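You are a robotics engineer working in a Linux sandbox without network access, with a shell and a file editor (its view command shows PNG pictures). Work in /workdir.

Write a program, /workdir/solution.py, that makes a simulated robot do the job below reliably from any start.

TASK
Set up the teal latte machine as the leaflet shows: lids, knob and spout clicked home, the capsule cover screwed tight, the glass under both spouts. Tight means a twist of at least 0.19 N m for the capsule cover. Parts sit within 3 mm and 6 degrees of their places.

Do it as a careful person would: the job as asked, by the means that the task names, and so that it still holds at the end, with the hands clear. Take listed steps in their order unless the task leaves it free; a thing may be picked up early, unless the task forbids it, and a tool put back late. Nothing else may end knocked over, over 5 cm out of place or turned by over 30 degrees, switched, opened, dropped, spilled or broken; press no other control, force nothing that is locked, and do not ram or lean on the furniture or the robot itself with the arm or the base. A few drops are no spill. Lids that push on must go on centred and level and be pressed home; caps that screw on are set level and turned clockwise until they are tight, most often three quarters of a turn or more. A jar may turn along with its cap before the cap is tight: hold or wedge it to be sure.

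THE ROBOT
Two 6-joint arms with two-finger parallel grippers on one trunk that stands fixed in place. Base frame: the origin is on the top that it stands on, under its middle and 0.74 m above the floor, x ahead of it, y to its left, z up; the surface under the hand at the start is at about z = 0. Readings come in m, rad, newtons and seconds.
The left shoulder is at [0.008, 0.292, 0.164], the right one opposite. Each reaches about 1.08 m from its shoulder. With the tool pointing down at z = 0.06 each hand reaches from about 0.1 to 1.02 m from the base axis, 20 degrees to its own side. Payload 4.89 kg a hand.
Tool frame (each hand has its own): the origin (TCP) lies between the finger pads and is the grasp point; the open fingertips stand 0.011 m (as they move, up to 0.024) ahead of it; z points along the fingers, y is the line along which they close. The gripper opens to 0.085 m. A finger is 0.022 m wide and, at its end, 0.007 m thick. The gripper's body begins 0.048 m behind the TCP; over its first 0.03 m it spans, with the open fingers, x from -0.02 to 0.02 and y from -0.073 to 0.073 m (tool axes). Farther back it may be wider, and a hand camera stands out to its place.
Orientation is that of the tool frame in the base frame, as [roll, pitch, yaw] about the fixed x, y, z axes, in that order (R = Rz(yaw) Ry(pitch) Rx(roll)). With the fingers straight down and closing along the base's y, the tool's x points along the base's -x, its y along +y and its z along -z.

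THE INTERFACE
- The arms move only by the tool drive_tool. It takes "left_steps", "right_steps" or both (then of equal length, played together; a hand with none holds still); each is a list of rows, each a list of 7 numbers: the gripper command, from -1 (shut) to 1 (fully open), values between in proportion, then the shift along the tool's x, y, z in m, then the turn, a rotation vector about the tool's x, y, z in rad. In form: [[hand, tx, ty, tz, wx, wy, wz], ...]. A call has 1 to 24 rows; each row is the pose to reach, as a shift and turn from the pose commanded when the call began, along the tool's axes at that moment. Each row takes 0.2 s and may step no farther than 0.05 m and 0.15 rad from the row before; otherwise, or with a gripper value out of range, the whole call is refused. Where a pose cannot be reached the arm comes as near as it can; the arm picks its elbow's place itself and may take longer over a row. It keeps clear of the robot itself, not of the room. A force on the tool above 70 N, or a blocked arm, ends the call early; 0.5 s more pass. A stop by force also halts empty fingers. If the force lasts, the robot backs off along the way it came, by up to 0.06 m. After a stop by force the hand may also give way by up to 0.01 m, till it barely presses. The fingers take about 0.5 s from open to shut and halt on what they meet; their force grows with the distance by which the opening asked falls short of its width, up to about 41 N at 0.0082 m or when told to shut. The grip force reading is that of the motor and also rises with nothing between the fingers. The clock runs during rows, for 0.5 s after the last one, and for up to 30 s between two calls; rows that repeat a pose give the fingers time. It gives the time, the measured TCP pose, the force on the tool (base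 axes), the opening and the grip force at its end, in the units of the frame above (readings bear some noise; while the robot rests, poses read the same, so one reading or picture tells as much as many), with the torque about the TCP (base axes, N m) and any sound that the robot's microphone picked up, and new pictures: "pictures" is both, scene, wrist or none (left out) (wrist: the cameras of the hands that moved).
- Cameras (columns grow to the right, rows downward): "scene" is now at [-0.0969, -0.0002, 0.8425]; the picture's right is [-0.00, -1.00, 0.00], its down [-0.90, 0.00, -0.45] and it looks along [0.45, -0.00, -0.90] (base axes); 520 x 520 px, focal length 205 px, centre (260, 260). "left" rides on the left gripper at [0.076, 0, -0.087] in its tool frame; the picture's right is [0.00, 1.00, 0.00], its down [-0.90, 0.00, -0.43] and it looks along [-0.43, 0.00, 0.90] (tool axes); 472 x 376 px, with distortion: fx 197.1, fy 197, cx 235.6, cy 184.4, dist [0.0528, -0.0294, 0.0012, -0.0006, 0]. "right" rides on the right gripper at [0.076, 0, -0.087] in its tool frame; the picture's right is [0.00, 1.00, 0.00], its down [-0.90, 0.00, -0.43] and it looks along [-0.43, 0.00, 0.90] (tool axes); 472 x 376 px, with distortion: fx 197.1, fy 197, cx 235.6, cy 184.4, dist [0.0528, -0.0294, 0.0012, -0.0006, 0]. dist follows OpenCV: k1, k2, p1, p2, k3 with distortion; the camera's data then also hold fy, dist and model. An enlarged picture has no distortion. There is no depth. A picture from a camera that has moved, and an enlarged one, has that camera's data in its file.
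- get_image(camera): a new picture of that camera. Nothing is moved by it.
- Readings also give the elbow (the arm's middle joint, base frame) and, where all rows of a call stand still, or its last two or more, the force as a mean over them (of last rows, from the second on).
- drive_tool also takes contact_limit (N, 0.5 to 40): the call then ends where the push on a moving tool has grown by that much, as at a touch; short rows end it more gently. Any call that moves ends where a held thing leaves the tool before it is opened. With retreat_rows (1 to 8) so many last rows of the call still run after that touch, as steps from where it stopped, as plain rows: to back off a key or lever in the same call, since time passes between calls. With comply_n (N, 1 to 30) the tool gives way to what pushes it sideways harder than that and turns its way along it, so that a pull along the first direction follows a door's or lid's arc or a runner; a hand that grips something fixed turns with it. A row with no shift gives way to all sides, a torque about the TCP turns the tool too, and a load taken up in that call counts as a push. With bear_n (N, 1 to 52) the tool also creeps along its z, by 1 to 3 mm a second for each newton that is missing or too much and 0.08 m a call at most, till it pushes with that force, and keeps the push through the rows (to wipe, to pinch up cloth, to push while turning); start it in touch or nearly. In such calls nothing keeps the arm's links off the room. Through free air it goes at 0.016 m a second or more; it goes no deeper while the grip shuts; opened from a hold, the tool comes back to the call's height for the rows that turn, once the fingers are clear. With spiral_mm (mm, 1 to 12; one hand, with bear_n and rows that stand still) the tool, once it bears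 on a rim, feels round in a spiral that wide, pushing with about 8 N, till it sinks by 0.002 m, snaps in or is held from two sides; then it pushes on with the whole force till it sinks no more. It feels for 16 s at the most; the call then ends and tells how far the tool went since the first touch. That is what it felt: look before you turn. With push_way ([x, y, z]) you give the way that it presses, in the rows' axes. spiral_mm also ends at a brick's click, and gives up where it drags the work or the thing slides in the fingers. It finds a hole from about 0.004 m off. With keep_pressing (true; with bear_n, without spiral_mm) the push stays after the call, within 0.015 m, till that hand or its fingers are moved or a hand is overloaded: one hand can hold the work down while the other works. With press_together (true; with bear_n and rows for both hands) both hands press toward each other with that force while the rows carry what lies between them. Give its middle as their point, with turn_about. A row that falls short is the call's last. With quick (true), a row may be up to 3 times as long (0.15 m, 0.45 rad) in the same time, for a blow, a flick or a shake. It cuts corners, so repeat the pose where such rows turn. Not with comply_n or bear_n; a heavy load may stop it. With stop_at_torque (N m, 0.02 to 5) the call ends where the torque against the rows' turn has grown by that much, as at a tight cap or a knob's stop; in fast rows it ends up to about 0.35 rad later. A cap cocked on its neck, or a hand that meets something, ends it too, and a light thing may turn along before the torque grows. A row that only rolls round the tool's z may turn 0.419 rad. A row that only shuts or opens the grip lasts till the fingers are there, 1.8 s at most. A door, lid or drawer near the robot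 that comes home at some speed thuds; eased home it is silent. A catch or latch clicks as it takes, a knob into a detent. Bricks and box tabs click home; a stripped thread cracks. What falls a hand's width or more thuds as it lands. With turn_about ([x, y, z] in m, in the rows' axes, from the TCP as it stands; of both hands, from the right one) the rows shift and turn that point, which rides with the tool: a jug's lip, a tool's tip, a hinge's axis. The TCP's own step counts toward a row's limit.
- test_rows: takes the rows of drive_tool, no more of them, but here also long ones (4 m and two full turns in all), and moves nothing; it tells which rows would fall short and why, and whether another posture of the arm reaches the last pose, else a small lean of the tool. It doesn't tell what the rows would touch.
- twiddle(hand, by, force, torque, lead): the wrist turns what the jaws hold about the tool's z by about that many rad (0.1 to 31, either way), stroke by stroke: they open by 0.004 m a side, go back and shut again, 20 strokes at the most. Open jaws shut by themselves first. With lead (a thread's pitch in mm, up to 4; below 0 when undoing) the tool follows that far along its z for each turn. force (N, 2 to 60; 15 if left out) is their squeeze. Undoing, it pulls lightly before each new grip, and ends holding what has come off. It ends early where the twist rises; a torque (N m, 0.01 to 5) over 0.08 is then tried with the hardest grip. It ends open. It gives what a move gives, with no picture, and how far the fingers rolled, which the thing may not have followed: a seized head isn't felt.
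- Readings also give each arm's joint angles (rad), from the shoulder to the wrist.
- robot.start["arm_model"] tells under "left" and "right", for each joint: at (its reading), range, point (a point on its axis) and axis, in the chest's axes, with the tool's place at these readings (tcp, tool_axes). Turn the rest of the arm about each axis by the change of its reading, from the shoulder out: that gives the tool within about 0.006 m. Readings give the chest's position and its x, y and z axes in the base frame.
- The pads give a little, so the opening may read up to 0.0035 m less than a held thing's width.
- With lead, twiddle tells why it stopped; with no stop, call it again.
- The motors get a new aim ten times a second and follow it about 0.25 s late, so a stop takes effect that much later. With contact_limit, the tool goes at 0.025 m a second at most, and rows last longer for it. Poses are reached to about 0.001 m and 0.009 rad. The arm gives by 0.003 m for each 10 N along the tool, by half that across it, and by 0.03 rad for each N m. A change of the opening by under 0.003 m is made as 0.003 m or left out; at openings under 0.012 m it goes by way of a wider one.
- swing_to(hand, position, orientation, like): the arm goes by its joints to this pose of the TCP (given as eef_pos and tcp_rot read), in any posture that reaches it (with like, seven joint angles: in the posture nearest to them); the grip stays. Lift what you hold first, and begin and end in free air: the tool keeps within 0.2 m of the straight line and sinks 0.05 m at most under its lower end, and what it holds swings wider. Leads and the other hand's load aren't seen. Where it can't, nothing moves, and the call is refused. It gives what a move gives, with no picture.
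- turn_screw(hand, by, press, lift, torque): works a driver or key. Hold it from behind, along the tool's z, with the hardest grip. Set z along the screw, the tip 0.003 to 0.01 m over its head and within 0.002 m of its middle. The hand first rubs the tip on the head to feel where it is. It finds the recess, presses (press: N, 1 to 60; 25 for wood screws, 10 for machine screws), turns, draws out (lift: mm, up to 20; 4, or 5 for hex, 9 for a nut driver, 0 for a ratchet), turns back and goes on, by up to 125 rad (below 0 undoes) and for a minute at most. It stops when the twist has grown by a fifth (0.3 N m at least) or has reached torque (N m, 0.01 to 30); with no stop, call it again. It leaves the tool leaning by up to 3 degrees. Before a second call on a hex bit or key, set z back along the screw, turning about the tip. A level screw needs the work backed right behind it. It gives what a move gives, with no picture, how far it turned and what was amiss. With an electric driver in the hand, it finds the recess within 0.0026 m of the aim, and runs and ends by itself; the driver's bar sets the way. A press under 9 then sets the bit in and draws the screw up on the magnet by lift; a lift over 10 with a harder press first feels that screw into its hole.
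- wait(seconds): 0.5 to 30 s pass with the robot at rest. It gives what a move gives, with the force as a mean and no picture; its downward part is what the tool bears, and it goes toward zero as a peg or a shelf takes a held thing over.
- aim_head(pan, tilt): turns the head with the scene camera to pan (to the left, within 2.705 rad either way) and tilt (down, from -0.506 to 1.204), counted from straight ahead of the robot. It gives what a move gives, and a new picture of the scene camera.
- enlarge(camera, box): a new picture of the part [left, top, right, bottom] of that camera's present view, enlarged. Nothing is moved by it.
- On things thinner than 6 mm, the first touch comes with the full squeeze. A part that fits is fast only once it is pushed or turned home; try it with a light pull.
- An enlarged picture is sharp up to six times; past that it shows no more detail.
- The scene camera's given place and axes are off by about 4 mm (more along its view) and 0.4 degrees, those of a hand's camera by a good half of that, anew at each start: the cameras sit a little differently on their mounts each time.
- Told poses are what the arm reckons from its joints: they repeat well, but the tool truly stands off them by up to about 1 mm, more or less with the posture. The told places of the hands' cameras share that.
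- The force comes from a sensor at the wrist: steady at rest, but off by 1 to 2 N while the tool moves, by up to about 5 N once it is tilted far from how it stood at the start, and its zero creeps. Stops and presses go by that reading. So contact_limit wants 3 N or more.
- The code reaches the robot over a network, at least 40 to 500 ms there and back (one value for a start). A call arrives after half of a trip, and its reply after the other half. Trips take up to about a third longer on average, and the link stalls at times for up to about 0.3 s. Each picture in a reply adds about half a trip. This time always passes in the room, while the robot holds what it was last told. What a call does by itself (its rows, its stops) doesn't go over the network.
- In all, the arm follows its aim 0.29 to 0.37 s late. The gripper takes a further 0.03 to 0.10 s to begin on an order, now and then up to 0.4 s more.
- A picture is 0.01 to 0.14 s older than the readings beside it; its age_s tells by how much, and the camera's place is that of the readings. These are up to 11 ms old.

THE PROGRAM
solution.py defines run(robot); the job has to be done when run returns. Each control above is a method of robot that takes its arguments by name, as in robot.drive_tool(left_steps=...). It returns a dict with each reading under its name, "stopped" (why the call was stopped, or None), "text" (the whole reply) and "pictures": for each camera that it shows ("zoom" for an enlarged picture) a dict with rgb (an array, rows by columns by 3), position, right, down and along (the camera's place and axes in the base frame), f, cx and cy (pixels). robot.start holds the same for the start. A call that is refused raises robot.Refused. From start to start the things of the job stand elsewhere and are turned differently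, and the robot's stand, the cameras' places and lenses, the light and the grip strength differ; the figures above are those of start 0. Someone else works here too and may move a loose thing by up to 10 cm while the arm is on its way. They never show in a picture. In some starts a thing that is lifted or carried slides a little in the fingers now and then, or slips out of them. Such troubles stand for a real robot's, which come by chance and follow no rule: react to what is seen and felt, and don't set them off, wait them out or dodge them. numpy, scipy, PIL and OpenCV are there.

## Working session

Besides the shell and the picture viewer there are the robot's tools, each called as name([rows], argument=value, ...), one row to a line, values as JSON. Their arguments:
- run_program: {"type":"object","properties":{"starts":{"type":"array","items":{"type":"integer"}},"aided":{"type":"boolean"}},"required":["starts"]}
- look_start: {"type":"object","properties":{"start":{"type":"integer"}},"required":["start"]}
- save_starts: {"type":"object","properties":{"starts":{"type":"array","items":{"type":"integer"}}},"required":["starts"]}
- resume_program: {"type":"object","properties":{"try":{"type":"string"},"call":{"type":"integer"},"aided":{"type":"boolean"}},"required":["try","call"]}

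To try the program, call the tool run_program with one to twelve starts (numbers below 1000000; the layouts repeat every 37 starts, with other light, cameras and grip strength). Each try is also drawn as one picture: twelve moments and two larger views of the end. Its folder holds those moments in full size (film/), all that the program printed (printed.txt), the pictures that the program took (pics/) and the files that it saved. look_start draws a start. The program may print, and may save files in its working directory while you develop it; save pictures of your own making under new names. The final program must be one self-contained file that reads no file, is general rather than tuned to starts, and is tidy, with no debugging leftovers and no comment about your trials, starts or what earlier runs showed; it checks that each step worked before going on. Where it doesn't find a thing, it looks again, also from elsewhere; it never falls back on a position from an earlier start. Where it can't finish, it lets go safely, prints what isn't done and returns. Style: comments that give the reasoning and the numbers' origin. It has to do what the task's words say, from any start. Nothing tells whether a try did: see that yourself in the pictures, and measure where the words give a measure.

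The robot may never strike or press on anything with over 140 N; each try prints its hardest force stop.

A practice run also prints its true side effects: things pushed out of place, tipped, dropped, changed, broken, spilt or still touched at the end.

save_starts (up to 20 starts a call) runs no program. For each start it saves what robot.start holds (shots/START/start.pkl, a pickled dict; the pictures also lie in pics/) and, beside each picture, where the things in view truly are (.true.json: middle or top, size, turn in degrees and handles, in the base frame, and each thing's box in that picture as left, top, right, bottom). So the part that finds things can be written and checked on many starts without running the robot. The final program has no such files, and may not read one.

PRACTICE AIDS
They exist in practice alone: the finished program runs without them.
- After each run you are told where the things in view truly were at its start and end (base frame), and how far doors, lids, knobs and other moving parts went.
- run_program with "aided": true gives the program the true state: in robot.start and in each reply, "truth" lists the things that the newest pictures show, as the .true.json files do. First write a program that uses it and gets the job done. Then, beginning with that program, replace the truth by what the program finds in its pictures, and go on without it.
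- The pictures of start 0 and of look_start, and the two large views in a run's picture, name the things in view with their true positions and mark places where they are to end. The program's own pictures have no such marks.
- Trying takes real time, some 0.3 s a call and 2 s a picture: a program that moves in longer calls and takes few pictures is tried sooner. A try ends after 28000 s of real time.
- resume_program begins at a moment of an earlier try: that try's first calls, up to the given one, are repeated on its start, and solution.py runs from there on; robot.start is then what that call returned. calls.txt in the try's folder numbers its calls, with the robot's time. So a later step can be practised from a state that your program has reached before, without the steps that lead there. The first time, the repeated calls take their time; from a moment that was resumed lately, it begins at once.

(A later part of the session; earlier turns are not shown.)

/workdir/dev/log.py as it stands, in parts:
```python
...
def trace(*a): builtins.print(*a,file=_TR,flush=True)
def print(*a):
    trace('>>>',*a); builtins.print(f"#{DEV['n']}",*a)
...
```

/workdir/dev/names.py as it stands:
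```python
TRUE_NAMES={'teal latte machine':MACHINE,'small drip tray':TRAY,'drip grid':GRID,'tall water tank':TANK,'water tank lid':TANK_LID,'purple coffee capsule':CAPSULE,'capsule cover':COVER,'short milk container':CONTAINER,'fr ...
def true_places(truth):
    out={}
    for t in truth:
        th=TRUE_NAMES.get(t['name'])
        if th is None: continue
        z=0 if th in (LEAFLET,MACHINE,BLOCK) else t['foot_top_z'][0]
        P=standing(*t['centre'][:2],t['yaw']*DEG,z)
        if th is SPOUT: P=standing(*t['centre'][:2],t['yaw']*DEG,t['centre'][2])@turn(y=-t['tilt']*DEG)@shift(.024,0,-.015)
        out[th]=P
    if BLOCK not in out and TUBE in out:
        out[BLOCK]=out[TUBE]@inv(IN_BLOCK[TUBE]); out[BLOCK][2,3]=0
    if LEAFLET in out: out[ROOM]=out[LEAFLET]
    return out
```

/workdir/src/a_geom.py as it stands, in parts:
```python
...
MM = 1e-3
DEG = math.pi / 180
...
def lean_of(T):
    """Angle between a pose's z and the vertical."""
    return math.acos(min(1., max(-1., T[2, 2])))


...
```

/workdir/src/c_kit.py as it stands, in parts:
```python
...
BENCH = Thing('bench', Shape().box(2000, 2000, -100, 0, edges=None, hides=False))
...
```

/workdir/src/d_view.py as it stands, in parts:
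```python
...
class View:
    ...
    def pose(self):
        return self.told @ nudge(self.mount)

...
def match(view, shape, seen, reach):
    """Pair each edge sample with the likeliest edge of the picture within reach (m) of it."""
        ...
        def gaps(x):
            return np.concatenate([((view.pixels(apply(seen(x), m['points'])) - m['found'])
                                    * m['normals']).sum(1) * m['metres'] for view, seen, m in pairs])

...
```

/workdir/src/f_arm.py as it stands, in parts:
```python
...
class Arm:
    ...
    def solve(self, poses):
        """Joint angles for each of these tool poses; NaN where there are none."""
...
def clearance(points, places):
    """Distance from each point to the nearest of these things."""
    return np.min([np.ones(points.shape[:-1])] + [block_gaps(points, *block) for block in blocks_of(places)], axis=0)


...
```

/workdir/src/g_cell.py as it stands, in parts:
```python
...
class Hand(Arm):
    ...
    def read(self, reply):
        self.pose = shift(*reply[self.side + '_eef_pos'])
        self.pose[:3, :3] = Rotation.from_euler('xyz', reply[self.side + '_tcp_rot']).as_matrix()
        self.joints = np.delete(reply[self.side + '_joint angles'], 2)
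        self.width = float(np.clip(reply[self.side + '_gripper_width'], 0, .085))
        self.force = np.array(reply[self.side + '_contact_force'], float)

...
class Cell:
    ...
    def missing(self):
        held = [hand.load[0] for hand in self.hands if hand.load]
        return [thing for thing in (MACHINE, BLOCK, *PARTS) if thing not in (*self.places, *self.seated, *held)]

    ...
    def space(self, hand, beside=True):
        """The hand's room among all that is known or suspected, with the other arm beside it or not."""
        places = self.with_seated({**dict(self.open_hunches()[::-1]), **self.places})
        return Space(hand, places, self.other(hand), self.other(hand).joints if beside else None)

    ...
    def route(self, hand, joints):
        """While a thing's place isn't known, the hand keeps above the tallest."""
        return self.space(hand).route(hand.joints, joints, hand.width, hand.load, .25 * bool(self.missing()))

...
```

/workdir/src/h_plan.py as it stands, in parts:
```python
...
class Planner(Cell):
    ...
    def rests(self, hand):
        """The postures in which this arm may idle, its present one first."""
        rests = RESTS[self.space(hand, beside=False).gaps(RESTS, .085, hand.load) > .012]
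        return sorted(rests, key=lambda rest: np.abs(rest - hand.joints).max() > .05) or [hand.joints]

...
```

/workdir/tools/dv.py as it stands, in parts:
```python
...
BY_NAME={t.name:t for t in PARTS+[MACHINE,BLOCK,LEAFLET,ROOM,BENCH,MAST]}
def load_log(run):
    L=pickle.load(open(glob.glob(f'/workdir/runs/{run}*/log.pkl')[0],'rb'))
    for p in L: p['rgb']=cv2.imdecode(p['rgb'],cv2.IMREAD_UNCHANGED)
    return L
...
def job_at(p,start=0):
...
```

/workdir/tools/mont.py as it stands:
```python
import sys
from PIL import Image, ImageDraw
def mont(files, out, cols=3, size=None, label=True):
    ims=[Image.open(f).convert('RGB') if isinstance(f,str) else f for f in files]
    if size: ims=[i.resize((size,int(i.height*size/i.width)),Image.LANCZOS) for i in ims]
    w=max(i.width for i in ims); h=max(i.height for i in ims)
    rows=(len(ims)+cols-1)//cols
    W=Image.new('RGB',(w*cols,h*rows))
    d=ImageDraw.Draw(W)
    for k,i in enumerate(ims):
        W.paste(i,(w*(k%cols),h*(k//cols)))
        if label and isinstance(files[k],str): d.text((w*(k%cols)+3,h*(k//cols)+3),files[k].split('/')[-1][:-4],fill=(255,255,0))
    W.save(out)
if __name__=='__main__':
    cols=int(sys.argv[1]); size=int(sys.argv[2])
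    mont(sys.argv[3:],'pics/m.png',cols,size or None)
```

```bash
cd /workdir && cat > dev/t72.py <<'E'
exec(open('/workdir/tools/dv.py').read())
for run,n in (('016_start156',387),('016_start150',246),('016_start157',367),('016_start157',335),('016_start157',75),('016_start149',276),('016_start149',434)):
    L=load_log(run); p=[p for p in L if p['n']<=n][-1]
    j=job_at(p); j.hunches=[(BY_NAME[a],b) for a,b in p['hunches']]
    print(run,p['n'],'missing',[t.name for t in j.missing()],'hunches',[(t.name,P[:3,3]) for t,P in j.hunches][:3])
    for h in j.hands:
        sp=j.space(h); r=j.rests(h)
        print('  ',h.side,h.joints,'tcp',h.pose[:3,3],'lean',round(180-lean_of(h.pose)/DEG),'w',round(h.width,3),'load',h.load and h.load[0].name,'gap',sp.gaps(h.joints,h.width,h.load)*1e3,'pans',sp.pans,'in range',((h.joints>h.LOW)&(h.joints<h.HIGH)).all())
        print('      rests gap',sp.gaps(np.array(r),h.width,h.load)*1e3,'routes',[int(j.route(h,q) is not None) for q in r[:6]])
E
python3 dev/t72.py
```

```text
016_start156 387 missing ['milk spout'] hunches [('milk spout', array([ 0.45, -0.39,  0.  ]))]
   left [1.13 0.86 1.34 3.16 2.08 0.34] tcp [ 0.42 -0.37  0.17] lean 60 w 0.005 load None gap [18.1] pans [-7.87  2.1 ] in range True
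      rests gap [ 50.    50.    47.97  50.    50.    50.    50.    50.   -10.5   50.    14.6   41.12] routes [0, 0, 1, 0, 0, 1]
   right [ 0.35 -0.15  1.55  1.4   1.57  0.  ] tcp [ 0.41 -0.15  0.41] lean 0 w 0.085 load None gap [50.] pans [-8.65  9.35] in range True
      rests gap [ 50.    49.94  -3.77  -1.75  13.42 -11.29  27.7   50.    50.    20.01  13.  ] routes [1, 1, 0, 0, 1, 0]
016_start150 245 missing ['milk spout'] hunches [('milk spout', array([ 0.52, -0.32,  0.  ]))]
   left [ 1.21  1.16  0.62  1.52  2.59 -1.26] tcp [ 0.43 -0.33  0.1 ] lean 60 w 0.006 load None gap [10.42] pans [-7.79  2.96] in range True
      rests gap [50.   50.   41.96 47.97 50.   50.   50.   50.   50.   37.58 36.36 47.6 ] routes [0, 1, 0, 0, 1, 1]
   right [ 0.   -0.25  1.7   1.46  1.57  0.  ] tcp [ 0.44 -0.29  0.38] lean 0 w 0.028 load None gap [38.33] pans [-9.  9.] in range True
      rests gap [ 37.91  24.84 -18.41   8.44  23.28  37.17  29.61  50.    50.  ] routes [1, 1, 0, 1, 1, 1]
016_start157 367 missing [] hunches []
   left [ 0.79  0.25  0.76  1.    1.57 -0.  ] tcp [ 0.34 -0.05  0.55] lean 0 w 0.046 load None gap [50.] pans [-8.21  1.79] in range True
      rests gap [50.   37.67 38.15 21.24 37.64 38.5  50.   20.06 36.02] routes [1, 1, 1, 1, 1, 1]
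   right [-0.   -0.25  1.7   1.45  1.57 -0.  ] tcp [ 0.44 -0.29  0.38] lean 0 w 0.069 load None gap [48.29] pans [-0.75  9.  ] in range True
      rests gap [ 48.28  37.61  50.    37.63 -13.74  37.58  50.    50.    50.  ] routes [1, 1, 1, 1, 0, 1]
016_start157 335 missing [] hunches []
   left [ 1.54  0.32  2.72  3.12  2.61 -1.66] tcp [0.14 0.14 0.06] lean 60 w 0.056 load drip tray gap [11.68] pans [-7.46  1.79] in range True
      rests gap [37.67 38.15 21.24 37.64 38.5  50.   50.   20.06 36.02] routes [1, 1, 1, 0, 1, 1]
   right [-0.   -0.25  1.7   1.45  1.57 -0.  ] tcp [ 0.44 -0.29  0.38] lean 0 w 0.069 load None gap [48.29] pans [-0.75  9.  ] in range True
      rests gap [48.28 37.61 50.   37.63 24.79 37.58 50.   50.   50.  ] routes [1, 1, 1, 1, 1, 1]
016_start157 75 missing ['drip tray'] hunches [('drip tray', array([0.15, 0.14, 0.04]))]
   left [ 1.78  0.17  2.57  2.35  2.63 -1.12] tcp [0.08 0.14 0.07] lean 63 w 0.069 load None gap [23.11] pans [-7.22  1.81] in range True
      rests gap [37.67 38.15 21.24 37.64 38.5  50.   50.   20.06 36.02] routes [0, 0, 0, 0, 0, 0]
   right [ 0.   -0.25  1.7   1.45  1.57  0.01] tcp [ 0.44 -0.29  0.38] lean 0 w 0.085 load None gap [48.12] pans [-0.75  9.  ] in range True
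      rests gap [48.28 37.61 50.   37.63 24.79 37.58 50.   50.   50.  ] routes [1, 1, 1, 1, 1, 1]
016_start149 276 missing ['capsule cover'] hunches [('capsule cover', array([0.28, 0.27, 0.04]))]
   left [ 0.   -0.15  1.35  1.2   1.57  0.  ] tcp [0.46 0.29 0.48] lean 0 w 0.059 load None gap [50.] pans [-2.25  2.27] in range True
      rests gap [ 50.    -7.8  -61.9  -33.98  30.33  30.83  50.    50.    50.  ] routes [1, 0, 0, 0, 1, 1]
   right [ 1.15  1.08  0.56  1.14  1.77 -0.34] tcp [0.28 0.29 0.08] lean 30 w 0.068 load None gap [24.46] pans [-1.02 10.15] in range True
      rests gap [49.8  38.86 50.   38.85 21.4  38.89 50.   50.   50.  ] routes [1, 1, 1, 0, 1, 1]
016_start149 434 missing ['capsule cover'] hunches [('capsule cover', array([0.28, 0.26, 0.  ]))]
   left [ 0.   -0.7   1.95  1.25  1.57  0.01] tcp [0.26 0.29 0.37] lean 0 w 0.067 load None gap [37.97] pans [-2.27  2.28] in range True
      rests gap [ 39.28 -10.21  47.97   1.29  50.    50.    50.    50.    34.15] routes [1, 0, 1, 1, 1, 1]
   right [ 0.92  0.67  1.36  1.9   1.24 -1.97] tcp [0.3  0.25 0.08] lean 20 w 0.067 load None gap [16.35] pans [-1.03  9.92] in range True
      rests gap [49.8  38.86 50.   38.85 21.4  38.89 50.   50.   50.  ] routes [1, 1, 1, 1, 1, 1]
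```

```bash
cd /workdir && cat runs/016_start155/printed.txt | cut -c1-200 | uniq -f1 -c | head -40;  grep -v "review " runs/016_start155/trace.txt | awk '/== take drip tray/,/#22[0-9] /' | cut -c1-250 | head -70
```

```text
      1 #58 Trouble: the drip tray has slipped out of the fingers.
      1 #270 Trouble: the right hand was stopped in row 3 (right hand): the arm was blocked (forearm on something outside).
      1 #283 Trouble: the fingers met something on their way down to the drip tray.
      1 #319 Trouble: the right hand was stopped in row 5 (right hand): the arm was blocked (forearm on something outside).
      1 #329 Trouble: the right hand was stopped in row 7 (right hand): the arm was blocked (forearm on something outside).
      1 #338 Trouble: the right hand was stopped in row 6 (right hand): the arm was blocked (forearm on something outside).
      1 #348 Trouble: the right hand was stopped in row 6 (right hand): the arm was blocked.
      1 #424 Trouble: the drip tray has slipped out of the fingers.
      1 #504 while laying: the drip grid has slipped out of the fingers
      3 #576 Trouble: the drip grid is nowhere to be seen.
      1 #708 Giving up: the drip grid could not be fitted.
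      1 #709 Not fitted: ['drip grid', 'glass']
      1 off: 11
      1 calls 710 time 1902 cpu 205
#49 t=147 == take drip tray [right cost 4.7 tilt 12 w 56]
    #52 measure drip tray met 0.84 moved [-0.56 -1.65 -0.54] [-0.02 -0.01  0.88] vs truth [ 0.14 -0.45 -0.54] 0.4
    #55 measure drip tray met 0.82 moved [1.04 0.15 0.36] [-0.02 -0.   -0.16] vs truth [ 1.18 -0.3   0.36] 0.3
#58 t=166 == lose drip tray 
    #58 t=169 drive_tool right p=[206.2 295.6  69.1] F=[-0.5  0.3  0.3] M=[-0.03 -0.1  -0.02] w=46.1 ff=0.0 stopped in row 7 (right hand): the held thing left the tool; the commanded pose is now the measured one
>>> Trouble: the drip tray has slipped out of the fingers.
#58 t=169 == back_off
#61 t=173 == lose tank lid 
    #67 identify drip tray -> 0.74 drip tray [170.69 297.92  24.  ] lean 180 vs truth [ 0.69 -0.08 24.  ] 0.3
    #68 identify tank lid -> 0.56 tank lid [177.95 107.47   0.  ] lean 0 vs truth [ 0.95 -1.53  0.  ] 0.3
#68 t=173 == detour drip tray
#68 t=173 == righting drip tray
#68 t=173 == take drip tray [right cost 5.1 tilt 45 w 56 BENCH]
    #73 measure drip tray met 0.97 moved [ 0.42 -0.4   1.58] [0.01 0.   0.14] vs truth [ 1.11 -0.48 25.58] 0.2
    #76 measure drip tray met 0.98 moved [-0.15  0.18  1.37] [0.   0.   0.05] vs truth [ 0.96 -0.3  25.37] 0.2
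    #79 measure_load drip tray met 0.99 moved [-0.21  0.08  2.01] [-0.34 -0.43 -0.08] vs truth [ 0.74 -0.54 26.04] 0.3
#84 t=215 == hand_on drip tray [right cost 5.1 tilt 45 w 56 BENCH] 
#84 t=215 == set_down right 
    #87 measure_load drip tray met 0.98 moved [0.11 0.12 0.07] [-0.04  0.07 -0.06] vs truth [ -9.96 -10.68  37.  ] -0.2
    #89 t=237 drive_tool right p=[350.9 390.9  51.5] F=[-0.8  0.6 -2.8] M=[ 0.18 -0.34 -0.04] w=56.0 ff=33.6 stopped in row 8 (right hand): TOUCH
#91 t=241 == lose drip tray 
    #96 identify drip tray -> 0.80 drip tray [353.61 393.32  37.  ] lean 90 vs truth [-7.39 -8.68 37.  ] -0.5
#96 t=241 == detour drip tray
#96 t=241 == righting drip tray
#96 t=241 == righting drip tray 
#96 t=241 == righting drip tray 
#96 t=241 == righting drip tray 
#96 t=241 == take drip tray [left cost 5.2 tilt -90 w 56 BENCH]
    #101 measure drip tray met 0.64 moved [-1.01 -0.15  0.08] [-0.    0.02  0.01] vs truth [-8.4  -8.83 37.08] -0.5
    #104 measure drip tray met 0.52 moved [ 0.17 -0.09  0.74] [-0.    0.05  0.  ] vs truth [-8.23 -8.91 37.74] -0.4
    #107 measure_load drip tray met 0.66 moved [0.48 1.97 2.73] [ 0.93 -0.57  0.67] vs truth [-7.5  -6.86 40.05] -1.0
#118 t=275 == hand_on drip tray [left cost 5.2 tilt -90 w 56 BENCH] 
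#118 t=275 == set_down left 
    #121 measure_load drip tray met 0.63 moved [-0.02  0.04  0.01] [-0.05  0.07 -0.08] vs truth [ 8.07  6.8  39.85] -0.9
    #123 t=297 drive_tool left p=[361.6 401.6  54. ] F=[-0.2 -0.3  2. ] M=[ 0.07 -0.08  0.02] w=56.0 ff=34.0 stopped in row 7 (left hand): TOUCH
#125 t=302 == lose drip tray 
    #137 identify drip tray -> 0.82 drip tray [352.22 392.5   37.  ] lean 90 vs truth [-8.78 -9.5  37.  ] -0.3
#137 t=302 == detour drip tray
#137 t=302 == righting drip tray
#137 t=302 == righting drip tray 
#137 t=302 == righting drip tray 
#137 t=302 == righting drip tray 
#137 t=302 == take drip tray [left cost 5.2 tilt -90 w 56 BENCH]
    #141 measure drip tray met 0.85 moved [0.28 0.44 0.27] [0.03 0.08 0.  ] vs truth [-8.49 -9.06 37.27] -0.2
    #144 measure drip tray met 0.70 moved [0.18 0.16 0.69] [-0.05 -0.18 -0.01] vs truth [-8.32 -8.9  37.69] -0.4
    #147 measure_load drip tray met 0.76 moved [0.72 1.51 2.68] [1.06 0.1  0.24] vs truth [-7.01 -6.48 39.58] -0.3
#158 t=340 == hand_on drip tray [left cost 5.2 tilt -90 w 56 BENCH] 
#158 t=340 == set_down left 
    #161 measure_load drip tray met 0.70 moved [ 0.03 -0.09 -0.07] [-0.15 -0.11  0.05] vs truth [ 7.94  7.13 39.26] 0.1
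    #163 t=361 drive_tool left p=[361.5 401.8  53.2] F=[0.  0.2 1.2] M=[ 0.01 -0.03  0.03] w=56.0 ff=35.6 stopped in row 7 (left hand): TOUCH
#165 t=365 == lose drip tray 
    #177 identify drip tray -> 0.83 drip tray [351.97 391.71  37.  ] lean 90 vs truth [-8.03 -9.29 37.  ] -0.2
#177 t=365 == detour drip tray
#177 t=365 == righting drip tray
#177 t=365 == righting drip tray 
#177 t=365 == righting drip tray 
#177 t=365 == righting drip tray 
#177 t=365 == take drip tray [left cost 5.2 tilt -90 w 56 BENCH]
    #181 measure drip tray met 0.67 moved [0.21 0.36 0.06] [0.   0.01 0.  ] vs truth [-7.83 -8.93 37.06] -0.2
    #184 measure drip tray met 0.53 moved [-0.18  0.17  0.65] [-0.   -0.27  0.  ] vs truth [-8.01 -8.77 37.65] -0.5
    #187 measure_load drip tray met 0.64 moved [1.34 0.74 2.49] [ 0.87 -0.14  0.33] vs truth [-6.55 -8.71 39.48] -0.6
#198 t=402 == hand_on drip tray [left cost 5.2 tilt -90 w 56 BENCH] 
#198 t=402 == set_down left 
    #201 measure_load drip tray met 0.65 moved [-0.09  0.12 -0.05] [-0.02  0.14 -0.12] vs truth [ 7.43  8.63 39.76] -0.4
    #203 t=423 drive_tool left p=[361.5 401.   53.1] F=[-0.3 -0.9  1.1] M=[ 0.18 -0.06  0.  ] w=56.0 ff=35.1 stopped in row 7 (left hand): TOUCH
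#205 t=428 == lose drip tray 
    #217 identify drip tray -> 0.80 drip tray [352.44 392.14  37.  ] lean 90 vs truth [-8.56 -8.86 37.  ] 0.3
#217 t=428 == detour drip tray
#217 t=428 == righting drip tray
#217 t=428 == righting drip tray 
```

```bash
cd /workdir && cat > dev/t73.py <<'E'
exec(open('/workdir/tools/dv.py').read())
import sys
run,name=sys.argv[1:3]
L=load_log(run); last=None
for p in L:
    t=[t for n,t in p['truth'].items() if TRUE_NAMES.get(n) is BY_NAME[name] and n in p['seen']]
    if t:
        s=(t[0]['centre'],t[0].get('tilt'),t[0].get('turn'))
        if s!=last: print(p['n'],p['stage'],s); last=s
E
python3 dev/t73.py 016_start155 'drip tray' | head -50; ls runs/016_start155/fits | grep tray | head -30
```

```text
1 get_bearings ([0.171, 0.298, 0.012], 0, None)
60 review ([0.17, 0.298, 0.012], 0, None)
79 measure_load ([0.17, 0.298, 0.051], 0, None)
87 measure_load ([0.361, 0.402, 0.077], 90, None)
92 review ([0.361, 0.402, 0.037], 90, None)
107 measure_load ([0.36, 0.402, 0.103], 90, None)
108 review ([0.36, 0.402, 0.102], 90, None)
110 review ([0.361, 0.402, 0.102], 90, None)
111 review ([0.36, 0.402, 0.102], 90, None)
121 measure_load ([0.361, 0.402, 0.074], 91, None)
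126 review ([0.361, 0.402, 0.037], 90, None)
147 measure_load ([0.36, 0.401, 0.104], 90, None)
161 measure_load ([0.361, 0.401, 0.074], 89, None)
166 review ([0.36, 0.401, 0.037], 90, None)
187 measure_load ([0.36, 0.401, 0.103], 90, None)
201 measure_load ([0.361, 0.401, 0.075], 90, None)
206 review ([0.361, 0.401, 0.037], 90, None)
230 measure_load ([0.361, 0.401, 0.104], 89, None)
244 measure_load ([0.359, 0.4, 0.076], 90, None)
249 review ([0.36, 0.399, 0.037], 90, None)
310 measure_load ([0.36, 0.399, 0.1], 90, None)
318 measure_load ([0.36, 0.402, 0.049], 0, None)
321 review ([0.359, 0.403, 0.105], 0, None)
328 measure_load ([0.36, 0.402, 0.052], 0, None)
331 review ([0.358, 0.404, 0.101], 1, None)
337 measure_load ([0.36, 0.402, 0.052], 0, None)
340 review ([0.359, 0.404, 0.103], 1, None)
347 measure_load ([0.36, 0.402, 0.046], 4, None)
350 review ([0.358, 0.403, 0.102], 1, None)
357 measure_load ([0.36, 0.402, 0.052], 0, None)
362 review ([0.36, 0.402, 0.012], 0, None)
383 measure_load ([0.36, 0.402, 0.052], 0, None)
391 measure_load ([0.36, 0.401, 0.077], 93, None)
396 review ([0.36, 0.401, 0.037], 90, None)
411 measure_load ([0.359, 0.401, 0.104], 90, None)
426 review ([0.326, 0.378, 0.012], 0, None)
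453 measure_load ([0.327, 0.377, 0.052], 0, None)
461 measure_load ([0.312, 0.017, 0.076], 0, None)
474 check ([0.339, 0.019, 0.02], 0, None)
0043_drip_tray.jpg
0052_drip_tray.jpg
0055_drip_tray.jpg
0067_drip_tray.jpg
0073_drip_tray.jpg
0076_drip_tray.jpg
0079_drip_tray.jpg
0087_drip_tray.jpg
0096_drip_tray.jpg
0101_drip_tray.jpg
0104_drip_tray.jpg
0107_drip_tray.jpg
0121_drip_tray.jpg
0137_drip_tray.jpg
0141_drip_tray.jpg
0144_drip_tray.jpg
0147_drip_tray.jpg
0161_drip_tray.jpg
0177_drip_tray.jpg
0181_drip_tray.jpg
0184_drip_tray.jpg
0187_drip_tray.jpg
0201_drip_tray.jpg
0217_drip_tray.jpg
0220_drip_tray.jpg
0223_drip_tray.jpg
0230_drip_tray.jpg
0244_drip_tray.jpg
0260_drip_tray.jpg
0265_drip_tray.jpg
```

```bash
cd /workdir/runs/016_start155/fits && python3 /workdir/tools/mont.py 3 440 0052_drip_tray.jpg 0067_drip_tray.jpg 0073_drip_tray.jpg 0096_drip_tray.jpg 0101_drip_tray.jpg 0141_drip_tray.jpg; cat /workdir/src/b_shape.py
```

```text
# ----------------------------------------------------------------- shapes

def rounded(a, b, r, facets):
    """Corners, anticlockwise, of a rectangle of half sizes a, b with corner radius r."""
    r = max(r, 1e-4)
    steps = np.linspace(0, 1, facets + 1) if facets else np.array([.5])
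    out = []
    for quarter, (sx, sy) in enumerate(((1, 1), (-1, 1), (-1, -1), (1, -1))):
        t = (quarter + steps) * math.pi / 2
        out.append(np.c_[sx * (a - r) + r * np.cos(t), sy * (b - r) + r * np.sin(t)])
    return np.vstack(out)


class Shape:
    """The edges of a thing as a camera sees them, the convex solids that hide edges, and the
    rounded blocks that the arms keep clear of.

    Sizes are given in mm. Each edge sample has a point, a tangent and the normals of
    the two faces that meet there. A crease shows if either face is turned to the
    camera; any other edge only where it is the outline. 'tone' tells, where it is
    known, whether the left of the tangent (seen from above) is the lighter side.
    """
    SPACING = 2.5

    def __init__(self, clear=False):
        self.clear = clear
        self.samples = np.zeros((0, 15))
        self.solids, self.blocks = [], []

    def _edges(self, starts, ends, normals_a, normals_b, crease, at, tone=0):
        rows = []
        for p, q, a, b, sharp in zip(starts, ends, normals_a, normals_b, crease):
            length = norm(q - p)
            if length < .2:
                continue
            count = max(1, round(length / self.SPACING))
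            turned = at[:3, :3] @ np.c_[(q - p) / length, a, b]
            for k in range(count):
                point = apply(at, (p + (q - p) * (k + .5) / count) * MM)
                rows.append([*point, *turned.T.ravel(), sharp, tone, min(1., length / self.SPACING)])
        if rows:
            self.samples = np.vstack([self.samples, rows])

    def body(self, a, b, r, levels, at=(0, 0), frame=None, edges='creases', hides=True):
        """A convex body: a rounded rectangle, drawn in by an inset at each level (z, inset).

        edges is 'creases', 'outline' (for a body whose corners are rounded off) or None.
        """
        at = (np.eye(4) if frame is None else frame) @ shift(at[0] * MM, at[1] * MM)
        low, high = levels[0][0], levels[-1][0]
        self.blocks.append((at @ shift(z=(low + high) / 2 * MM), np.array([a, b, (high - low) / 2, r]) * MM))
        facets = 10 if r == a == b else 3 if r else 0
        rings = [np.c_[rounded(a - d, b - d, r - d, facets), np.full(4 * facets + 4, z)]
                 for z, d in levels]
        if r == a == b:
            rings = [np.delete(ring, np.s_[facets::facets + 1], 0) for ring in rings]
        side = unit(np.roll(rings[0], -1, 0) - rings[0])
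        up = np.tile(UP, (len(side), 1))
        faces = [-up] + [unit(np.cross(side, hi - lo)) for lo, hi in zip(rings, rings[1:])] + [up]
        planes = np.vstack([np.c_[n, -(n * ring).sum(1) * MM] for n, ring in zip(faces[1:-1], rings)]
                           + [[0, 0, -1, low * MM], [0, 0, 1, -high * MM]])
        if hides and not self.clear:
            middle, size = self.blocks[-1]
            self.solids.append((planes @ inv(at), middle[:3, 3], norm(size[:3])))
        if not edges:
            return self
        limit = math.cos(50 * DEG) if edges == 'creases' else -1
        for ring, below, above in zip(rings, faces, faces[1:]):
            self._edges(ring, np.roll(ring, -1, 0), below, above, (below * above).sum(1) < limit, at)
        for lo, hi, face in zip(rings, rings[1:], faces[1:]):
            before = np.roll(face, 1, 0)
            self._edges(lo, hi, before, face, (before * face).sum(1) < limit, at)
        return self

    def box(self, a, b, z0, z1, at=(0, 0), **more):
        return self.body(a, b, 0, [(z0, 0), (z1, 0)], at, **more)

    def drum(self, r, levels, at=(0, 0), **more):
        return self.body(r, r, r, levels, at, **more)

    def mark(self, a, b, r, z, at=(0, 0), tone=0, face=1):
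        """A closed line on a face that looks up (or, with face -1, down).

        Its tone is +1 if it is lighter inside, -1 if darker.
        """
        ring = rounded(a, b, r, 10 if r == a == b else 3 if r else 0)[::face]
        return self.line(np.vstack([ring, ring[:1]]) + at, z, tone, face)

    def ring(self, r, z, at=(0, 0), tone=0, face=1):
        return self.mark(r, r, r, z, at, tone, face)

    def line(self, corners, z, tone=0, face=1):
        points = np.c_[corners, np.full(len(corners), z)].astype(float)
        normals = np.tile(face * UP, (len(points) - 1, 1))
        self._edges(points[:-1], points[1:], normals, normals, np.ones(len(normals)), np.eye(4), tone)
        return self

    def shown(self, eye):
        """Which samples show from this point of the shape's own frame."""
        s = self.samples
        sight = eye - s[:, :3]
        a, b = (s[:, 6:9] * sight).sum(1) > 0, (s[:, 9:12] * sight).sum(1) > 0
        mask = np.where(s[:, 12] > 0, a | b | self.clear, a != b)
        mask[mask] = ~self.hides(s[mask, :3], eye, -.3 * MM)
        return mask

    def hides(self, points, eye, grow):
        """Which points lie behind the solids, when these are grown by so much."""
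        hidden = np.zeros(len(points), bool)
        rays = unit(points - eye)
        for planes, middle, radius in self.solids:
            offset = middle - eye
            near = ~hidden & (offset @ offset - (rays @ offset) ** 2 < (radius + 2 * MM) ** 2)
            if not near.any():
                continue
            start = points[near] @ planes[:, :3].T + (planes[:, 3] - grow)
            end = planes[:, :3] @ eye + planes[:, 3] - grow
            with np.errstate(divide='ignore', invalid='ignore'):
                t = start / (start - end)
            enter = np.where(start > 0, np.where(end < 0, t, 2.), 0.).max(1)
            leave = np.where((end > 0) & (start <= 0), t, 1.).min(1)
            hidden[near] = enter < leave
        return hidden

    def rod(self, r, start, end, **more):
        """A round rod between two points."""
        way = np.subtract(end, start, dtype=float)
        axis = unit(np.cross(UP, way)) * math.acos(way[2] / norm(way))
        frame = shift(*np.multiply(start, MM)) @ turn(*axis)
        return self.drum(r, [(0, 0), (norm(way), 0)], frame=frame, **more)

    def heights(self, pose):
        """The lowest and the highest z of the blocks, with the shape at this pose."""
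        ends = []
        for frame, size in self.blocks:
            up = pose[2] @ frame
            half = np.abs(up[:3]) @ (size[:3] - (size[3], size[3], 0)) + size[3] * norm(up[:2])
            ends += [up[3] - half, up[3] + half]
        return min(ends), max(ends)

    def hull(self):
        """At most 80 points, spread evenly over the edges."""
        points = self.samples[:, :3]
        chosen, gaps = [], np.full(len(points), np.inf)
        while len(chosen) < 80 and gaps.max() > 3 * MM:
            chosen.append(points[gaps.argmax()])
            gaps = np.minimum(gaps, np.linalg.norm(points - chosen[-1], axis=1))
        return np.array(chosen)
Traceback (most recent call last):
  File "/workdir/tools/mont.py", line 16, in <module>
    mont(sys.argv[3:],'pics/m.png',cols,size or None)
    ~~~~^^^^^^^^^^^^^^^^^^^^^^^^^^^^^^^^^^^^^^^^^^^^^
  File "/workdir/tools/mont.py", line 13, in mont
    W.save(out)
    ~~~~~~^^^^^
FileNotFoundError: [Errno 2] No such file or directory: 'pics/m.png'
```

View /workdir/pics/m.png

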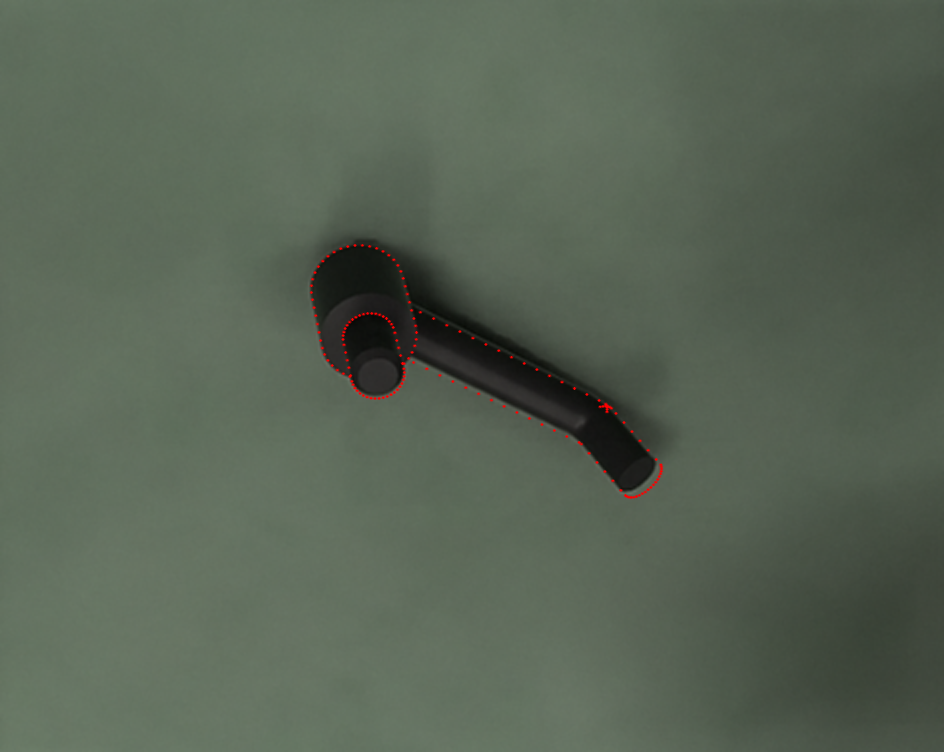

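```bash
cd /workdir && d=runs/016_start155/fits && python3 tools/mont.py 3 440 $d/0052_drip_tray.jpg $d/0067_drip_tray.jpg $d/0073_drip_tray.jpg $d/0096_drip_tray.jpg $d/0101_drip_tray.jpg $d/0141_drip_tray.jpg
```

```text
(no output)
```

View /workdir/pics/m.png

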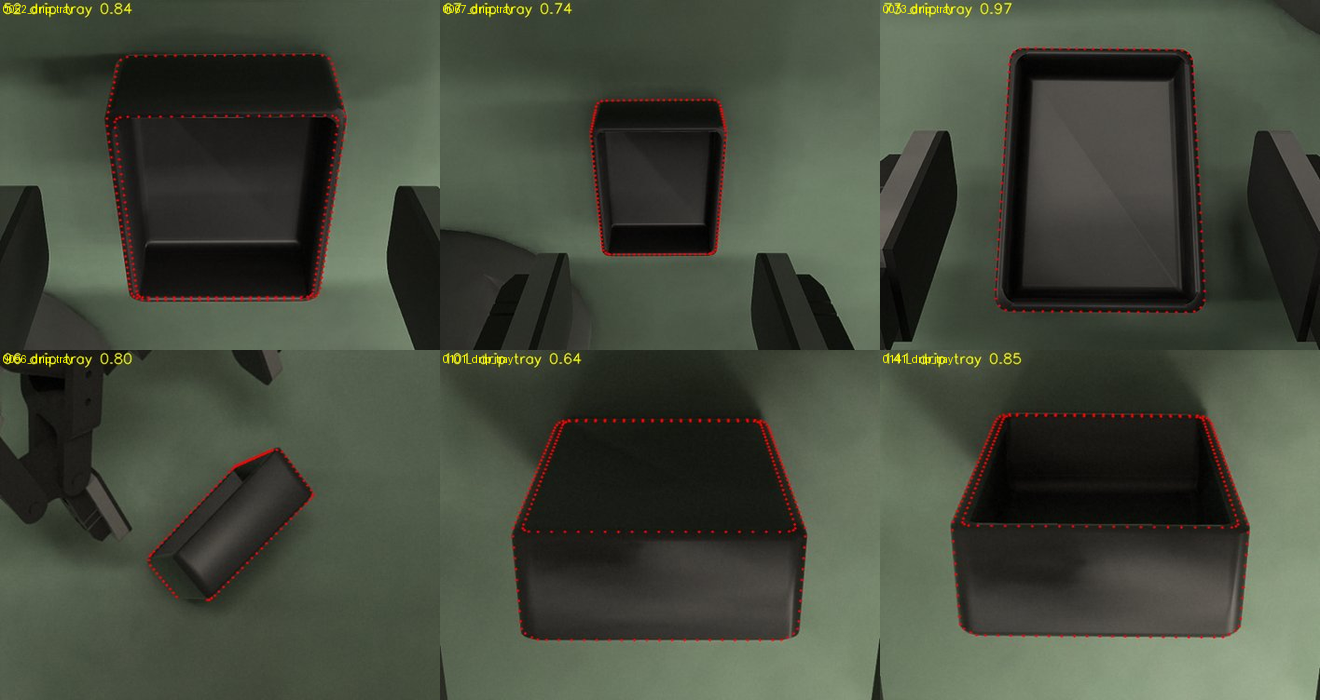

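```bash
cd /workdir && grep "blocked\|TRUTH" runs/016_start155/trace.txt | cut -c1-220; cat > dev/t74.py <<'E'
exec(open('/workdir/tools/dv.py').read())
import re
L=load_log('016_start155')
for line in open('runs/016_start155/trace.txt'):
    m=re.match(r'\s+#(\d+) t=\d+ drive_tool (\w+) p=\[(.*?)\].*blocked',line)
    if not m: continue
    n=int(m[1]); pos=np.array(m[3].split(),float)*MM
    p=[p for p in L if p['n']<n][-1]; j=job_at(p); h=j.hands[m[2]=='right']
    T=h.pose.copy(); T[:3,3]=pos; q=h.solve(T)[0]
    P,links=h.links(q); TP=true_places(p['truth'].values())
    print(n,'last pic',p['n'],h.pose[:3,3],q)
    for t,pose in j.places.items():
        if t in (BENCH,): continue
        g=clearance(links[0],{t:pose})-h.RADII
        if g.min()<.03: print('    ',t.name,'ball',g.argmin(),round(g.min()*1e3,1),links[0,g.argmin()], g[16:26]*1e3)
    g=links[0,:,2]-h.RADII; print('     bench',g[6:].argmin()+6,g[6:].min())
E
python3 dev/t74.py; ls runs/016_start155/fits | grep grid | tr '\n' ' '
```

```text
    #270 t=533 drive_tool right p=[348.1 389.7  51.6] F=[-0.7  0.5 -3.1] M=[ 0.16 -0.29 -0.05] w=68.8 ff=0.0 the right forearm leant on something, up to 37 N | stops so far: 1 | stopped in row 3 (right hand): the arm was
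>>> Trouble: the right hand was stopped in row 3 (right hand): the arm was blocked (forearm on something outside).
    #319 t=643 drive_tool right p=[348.7 390.9  50.8] F=[-0.8  0.3 -3.2] M=[ 0.17 -0.29 -0.03] w=56.0 ff=34.3 the right forearm leant on something, up to 37 N | stops so far: 2 | stopped in row 5 (right hand): the arm wa
>>> Trouble: the right hand was stopped in row 5 (right hand): the arm was blocked (forearm on something outside).
    #329 t=658 drive_tool right p=[347.3 392.4  48. ] F=[-0.7  0.1 -3.9] M=[ 0.22 -0.34 -0.01] w=56.0 ff=34.3 the right forearm leant on something, up to 48 N | stops so far: 3 | stopped in row 7 (right hand): the arm wa
>>> Trouble: the right hand was stopped in row 7 (right hand): the arm was blocked (forearm on something outside).
    #338 t=672 drive_tool right p=[347.4 391.8  46.4] F=[-0.5 -0.3 -3.9] M=[ 0.22 -0.31  0.01] w=56.0 ff=35.0 the right forearm leant on something, up to 70 N | hardest press of base, trunk or arm so far: 65 N | stops so
>>> Trouble: the right hand was stopped in row 6 (right hand): the arm was blocked (forearm on something outside).
    #348 t=687 drive_tool right p=[346.7 390.1  52.8] F=[-0.6  0.2 -3.6] M=[ 0.19 -0.31 -0.02] w=56.0 ff=34.5 the right forearm leant on something, up to 35 N | hardest press of base, trunk or arm so far: 65 N | stops so
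>>> Trouble: the right hand was stopped in row 6 (right hand): the arm was blocked.
270 last pic 268 [0.35 0.39 0.05] [ 1.14  0.91  1.41  3.09  1.81 -2.9 ]
     machine ball 21 24.2 [0.3  0.11 0.19] [207.85 159.61 116.07  75.06  37.23  24.21  33.17  68.39  88.2  106.31]
     bench 25 0.09000853348406505
319 last pic 318 [0.35 0.39 0.07] [1.14 0.92 1.41 3.09 1.8  0.23]
     machine ball 21 22.9 [0.3  0.11 0.19] [206.69 158.38 114.74  73.62  35.64  22.87  32.7   67.39  86.94 104.57]
     bench 25 0.08950928732252265
329 last pic 328 [0.35 0.39 0.07] [1.14 0.92 1.41 3.1  1.8  0.24]
     machine ball 21 23.8 [0.3  0.11 0.19] [203.81 155.68 112.32  71.34  34.22  23.85  34.19  69.16  83.61 102.57]
     bench 25 0.08493142009307135
338 last pic 337 [0.35 0.39 0.07] [1.14 0.93 1.41 3.09 1.8  0.24]
     machine ball 21 23.8 [0.3  0.11 0.19] [203.51 155.38 112.03  71.06  33.99  23.81  34.26  69.2   83.28 102.36]
     bench 25 0.0846740141077806
348 last pic 347 [0.35 0.39 0.07] [1.14 0.91 1.41 3.08 1.81 0.24]
     machine ball 21 25.4 [0.3  0.11 0.19] [208.93 160.79 117.36  76.44  38.72  25.43  33.84  69.3   89.8  108.02]
     bench 25 0.09122712576367058
0034_drip_grid.jpg 0496_drip_grid.jpg 0499_drip_grid.jpg 0503_drip_grid.jpg 0519_drip_grid.jpg 0546_drip_grid.jpg 0548_drip_grid.jpg 0549_drip_grid.jpg 0550_drip_grid.jpg 0612_drip_grid.jpg 0613_drip_grid.jpg 0615_drip_grid.jpg 0617_drip_grid.jpg 0679_drip_grid.jpg 0681_drip_grid.jpg 0682_drip_grid.jpg 
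```

```bash
cd /workdir && cat >> dev/t74.py <<'E'
for n in (1,268,318,357,700):
    p=[p for p in L if p['n']<=n][-1]
    print(n,{k[-12:]:(t['centre'],t.get('turn_deg',t.get('yaw'))) for k,t in p['truth'].items() if k in TRUE_NAMES})
print(list(p['truth'].values())[0]); print(links[0,12:]); print([t.name for t in j.places])
E
python3 dev/t74.py | tail -27; grep -h "leant" runs/016_start155/trace.txt | head -1 | cut -c100-500
```

```text
     machine ball 21 25.4 [0.3  0.11 0.19] [208.93 160.79 117.36  76.44  38.72  25.43  33.84  69.3   89.8  108.02]
     bench 25 0.09122712576367058
1 {'atte machine': ([0.385, 0.027, 0.092], -90.0), 'll drip tray': ([0.171, 0.298, 0.012], 87.0), 'drip grid': ([0.119, -0.094, 0.007], 123.0), 'l water tank': ([0.512, 0.283, 0.07], -120.0), 'ffee capsule': ([0.438, -0.175, 0.013], 145.0), 'lk container': ([0.307, -0.35, 0.048], 97.0), 'suction tube': ([0.271, -0.246, 0.069], -89.0), 'latte glass': ([0.371, 0.255, 0.038], 26.0), 'ter tank lid': ([0.177, 0.109, 0.013], 177.0), 'apsule cover': ([0.21, 0.005, 0.023], -43.0), 'frothing lid': ([0.469, -0.316, 0.015], 134.0), 'froth knob': ([0.174, -0.201, 0.011], 72.0), 'milk spout': ([0.27, -0.173, 0.038], -89.0), 'leaflet': ([0.623, -0.024, 0.233], -88.0), 'drying block': ([0.271, -0.199, 0.018], -89.0)}
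268 {'atte machine': ([0.385, 0.027, 0.092], -90.0), 'll drip tray': ([0.36, 0.399, 0.037], 136.0), 'drip grid': ([0.119, -0.094, 0.007], 123.0), 'l water tank': ([0.512, 0.283, 0.07], -120.0), 'ffee capsule': ([0.438, -0.175, 0.013], 145.0), 'lk container': ([0.307, -0.35, 0.048], 97.0), 'suction tube': ([0.271, -0.246, 0.069], -89.0), 'latte glass': ([0.371, 0.255, 0.038], 26.0), 'ter tank lid': ([0.177, 0.109, 0.013], 177.0), 'apsule cover': ([0.21, 0.005, 0.023], -43.0), 'frothing lid': ([0.469, -0.316, 0.015], 134.0), 'froth knob': ([0.174, -0.201, 0.011], 72.0), 'milk spout': ([0.27, -0.173, 0.038], -89.0), 'leaflet': ([0.623, -0.024, 0.233], -88.0), 'drying block': ([0.271, -0.199, 0.018], -89.0)}
318 {'atte machine': ([0.385, 0.026, 0.092], -89.0), 'll drip tray': ([0.36, 0.402, 0.049], -43.0), 'drip grid': ([0.119, -0.094, 0.007], 123.0), 'l water tank': ([0.512, 0.283, 0.07], -120.0), 'ffee capsule': ([0.438, -0.175, 0.013], 145.0), 'lk container': ([0.307, -0.35, 0.048], 97.0), 'suction tube': ([0.271, -0.246, 0.069], -89.0), 'latte glass': ([0.371, 0.255, 0.038], 26.0), 'ter tank lid': ([0.177, 0.109, 0.013], 177.0), 'apsule cover': ([0.21, 0.005, 0.023], -43.0), 'frothing lid': ([0.469, -0.316, 0.015], 134.0), 'froth knob': ([0.174, -0.201, 0.011], 72.0), 'milk spout': ([0.27, -0.173, 0.038], -89.0), 'leaflet': ([0.623, -0.024, 0.233], -88.0), 'drying block': ([0.271, -0.199, 0.018], -89.0)}
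357 {'atte machine': ([0.385, 0.025, 0.092], -89.0), 'll drip tray': ([0.36, 0.402, 0.052], -44.0), 'drip grid': ([0.119, -0.094, 0.007], 123.0), 'l water tank': ([0.512, 0.283, 0.07], -120.0), 'ffee capsule': ([0.438, -0.175, 0.013], 145.0), 'lk container': ([0.307, -0.35, 0.048], 97.0), 'suction tube': ([0.271, -0.246, 0.069], -89.0), 'latte glass': ([0.371, 0.255, 0.038], 26.0), 'ter tank lid': ([0.177, 0.109, 0.013], 177.0), 'apsule cover': ([0.21, 0.005, 0.023], -43.0), 'frothing lid': ([0.469, -0.316, 0.015], 134.0), 'froth knob': ([0.174, -0.201, 0.011], 72.0), 'milk spout': ([0.27, -0.173, 0.038], -89.0), 'leaflet': ([0.623, -0.024, 0.233], -88.0), 'drying block': ([0.271, -0.199, 0.018], -89.0)}
700 {'atte machine': ([0.383, 0.023, 0.092], -88.0), 'll drip tray': ([0.339, 0.019, 0.02], -88.0), 'drip grid': ([0.169, -0.408, 0.028], -175.0), 'l water tank': ([0.512, 0.283, 0.07], -120.0), 'ffee capsule': ([0.438, -0.175, 0.013], 145.0), 'lk container': ([0.307, -0.35, 0.048], 97.0), 'suction tube': ([0.271, -0.246, 0.069], -89.0), 'latte glass': ([0.371, 0.255, 0.038], 26.0), 'ter tank lid': ([0.177, 0.109, 0.013], 177.0), 'apsule cover': ([0.235, -0.079, 0.023], -43.0), 'frothing lid': ([0.469, -0.316, 0.015], 134.0), 'froth knob': ([0.174, -0.201, 0.011], 72.0), 'milk spout': ([0.27, -0.173, 0.038], -89.0), 'leaflet': ([0.623, -0.024, 0.233], -88.0), 'drying block': ([0.271, -0.199, 0.018], -89.0)}
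{'name': 'teal latte machine', 'centre': [0.383, 0.023, 0.092], 'size': [0.286, 0.17, 0.183], 'yaw': -88.0, 'tilt': 0, 'foot_top_z': [0.0, 0.183]}
[[ 0.06 -0.05  0.42]
 [ 0.1  -0.07  0.42]
 [ 0.15 -0.09  0.42]
 [ 0.19 -0.11  0.42]
 [ 0.21 -0.07  0.39]
 [ 0.23 -0.04  0.35]
 [ 0.24 -0.    0.31]
 [ 0.26  0.04  0.27]
 [ 0.28  0.07  0.23]
 [ 0.3   0.11  0.19]
 [ 0.33  0.14  0.15]
 [ 0.28  0.16  0.15]
 [ 0.24  0.18  0.15]
 [ 0.19  0.19  0.14]
 [ 0.21  0.23  0.18]
 [ 0.22  0.26  0.24]
 [ 0.24  0.28  0.21]
 [ 0.25  0.29  0.19]]
['bench', 'mast', 'leaflet', 'machine', 'room', 'milk container', 'frothing lid', 'water tank', 'drip grid', 'capsule cover', 'drying block', 'suction tube', 'milk spout', 'glass', 'froth knob', 'capsule', 'tank lid']
.8 ff=0.1 the right forearm leant on something, up to 19 N
```

```bash
cd /workdir && d=runs/016_start155 && ls $d/film && python3 tools/mont.py 3 440 $d/fits/0519_drip_grid.jpg $d/fits/0546_drip_grid.jpg $d/fits/0612_drip_grid.jpg $d/fits/0615_drip_grid.jpg $d/film/05* $d/film/06*
```

```text
00_0s.png
01_68s.png
02_107s.png
03_195s.png
04_306s.png
05_478s.png
06_672s.png
07_921s.png
08_1155s.png
09_1440s.png
10_1693s.png
11_1903s.png
```

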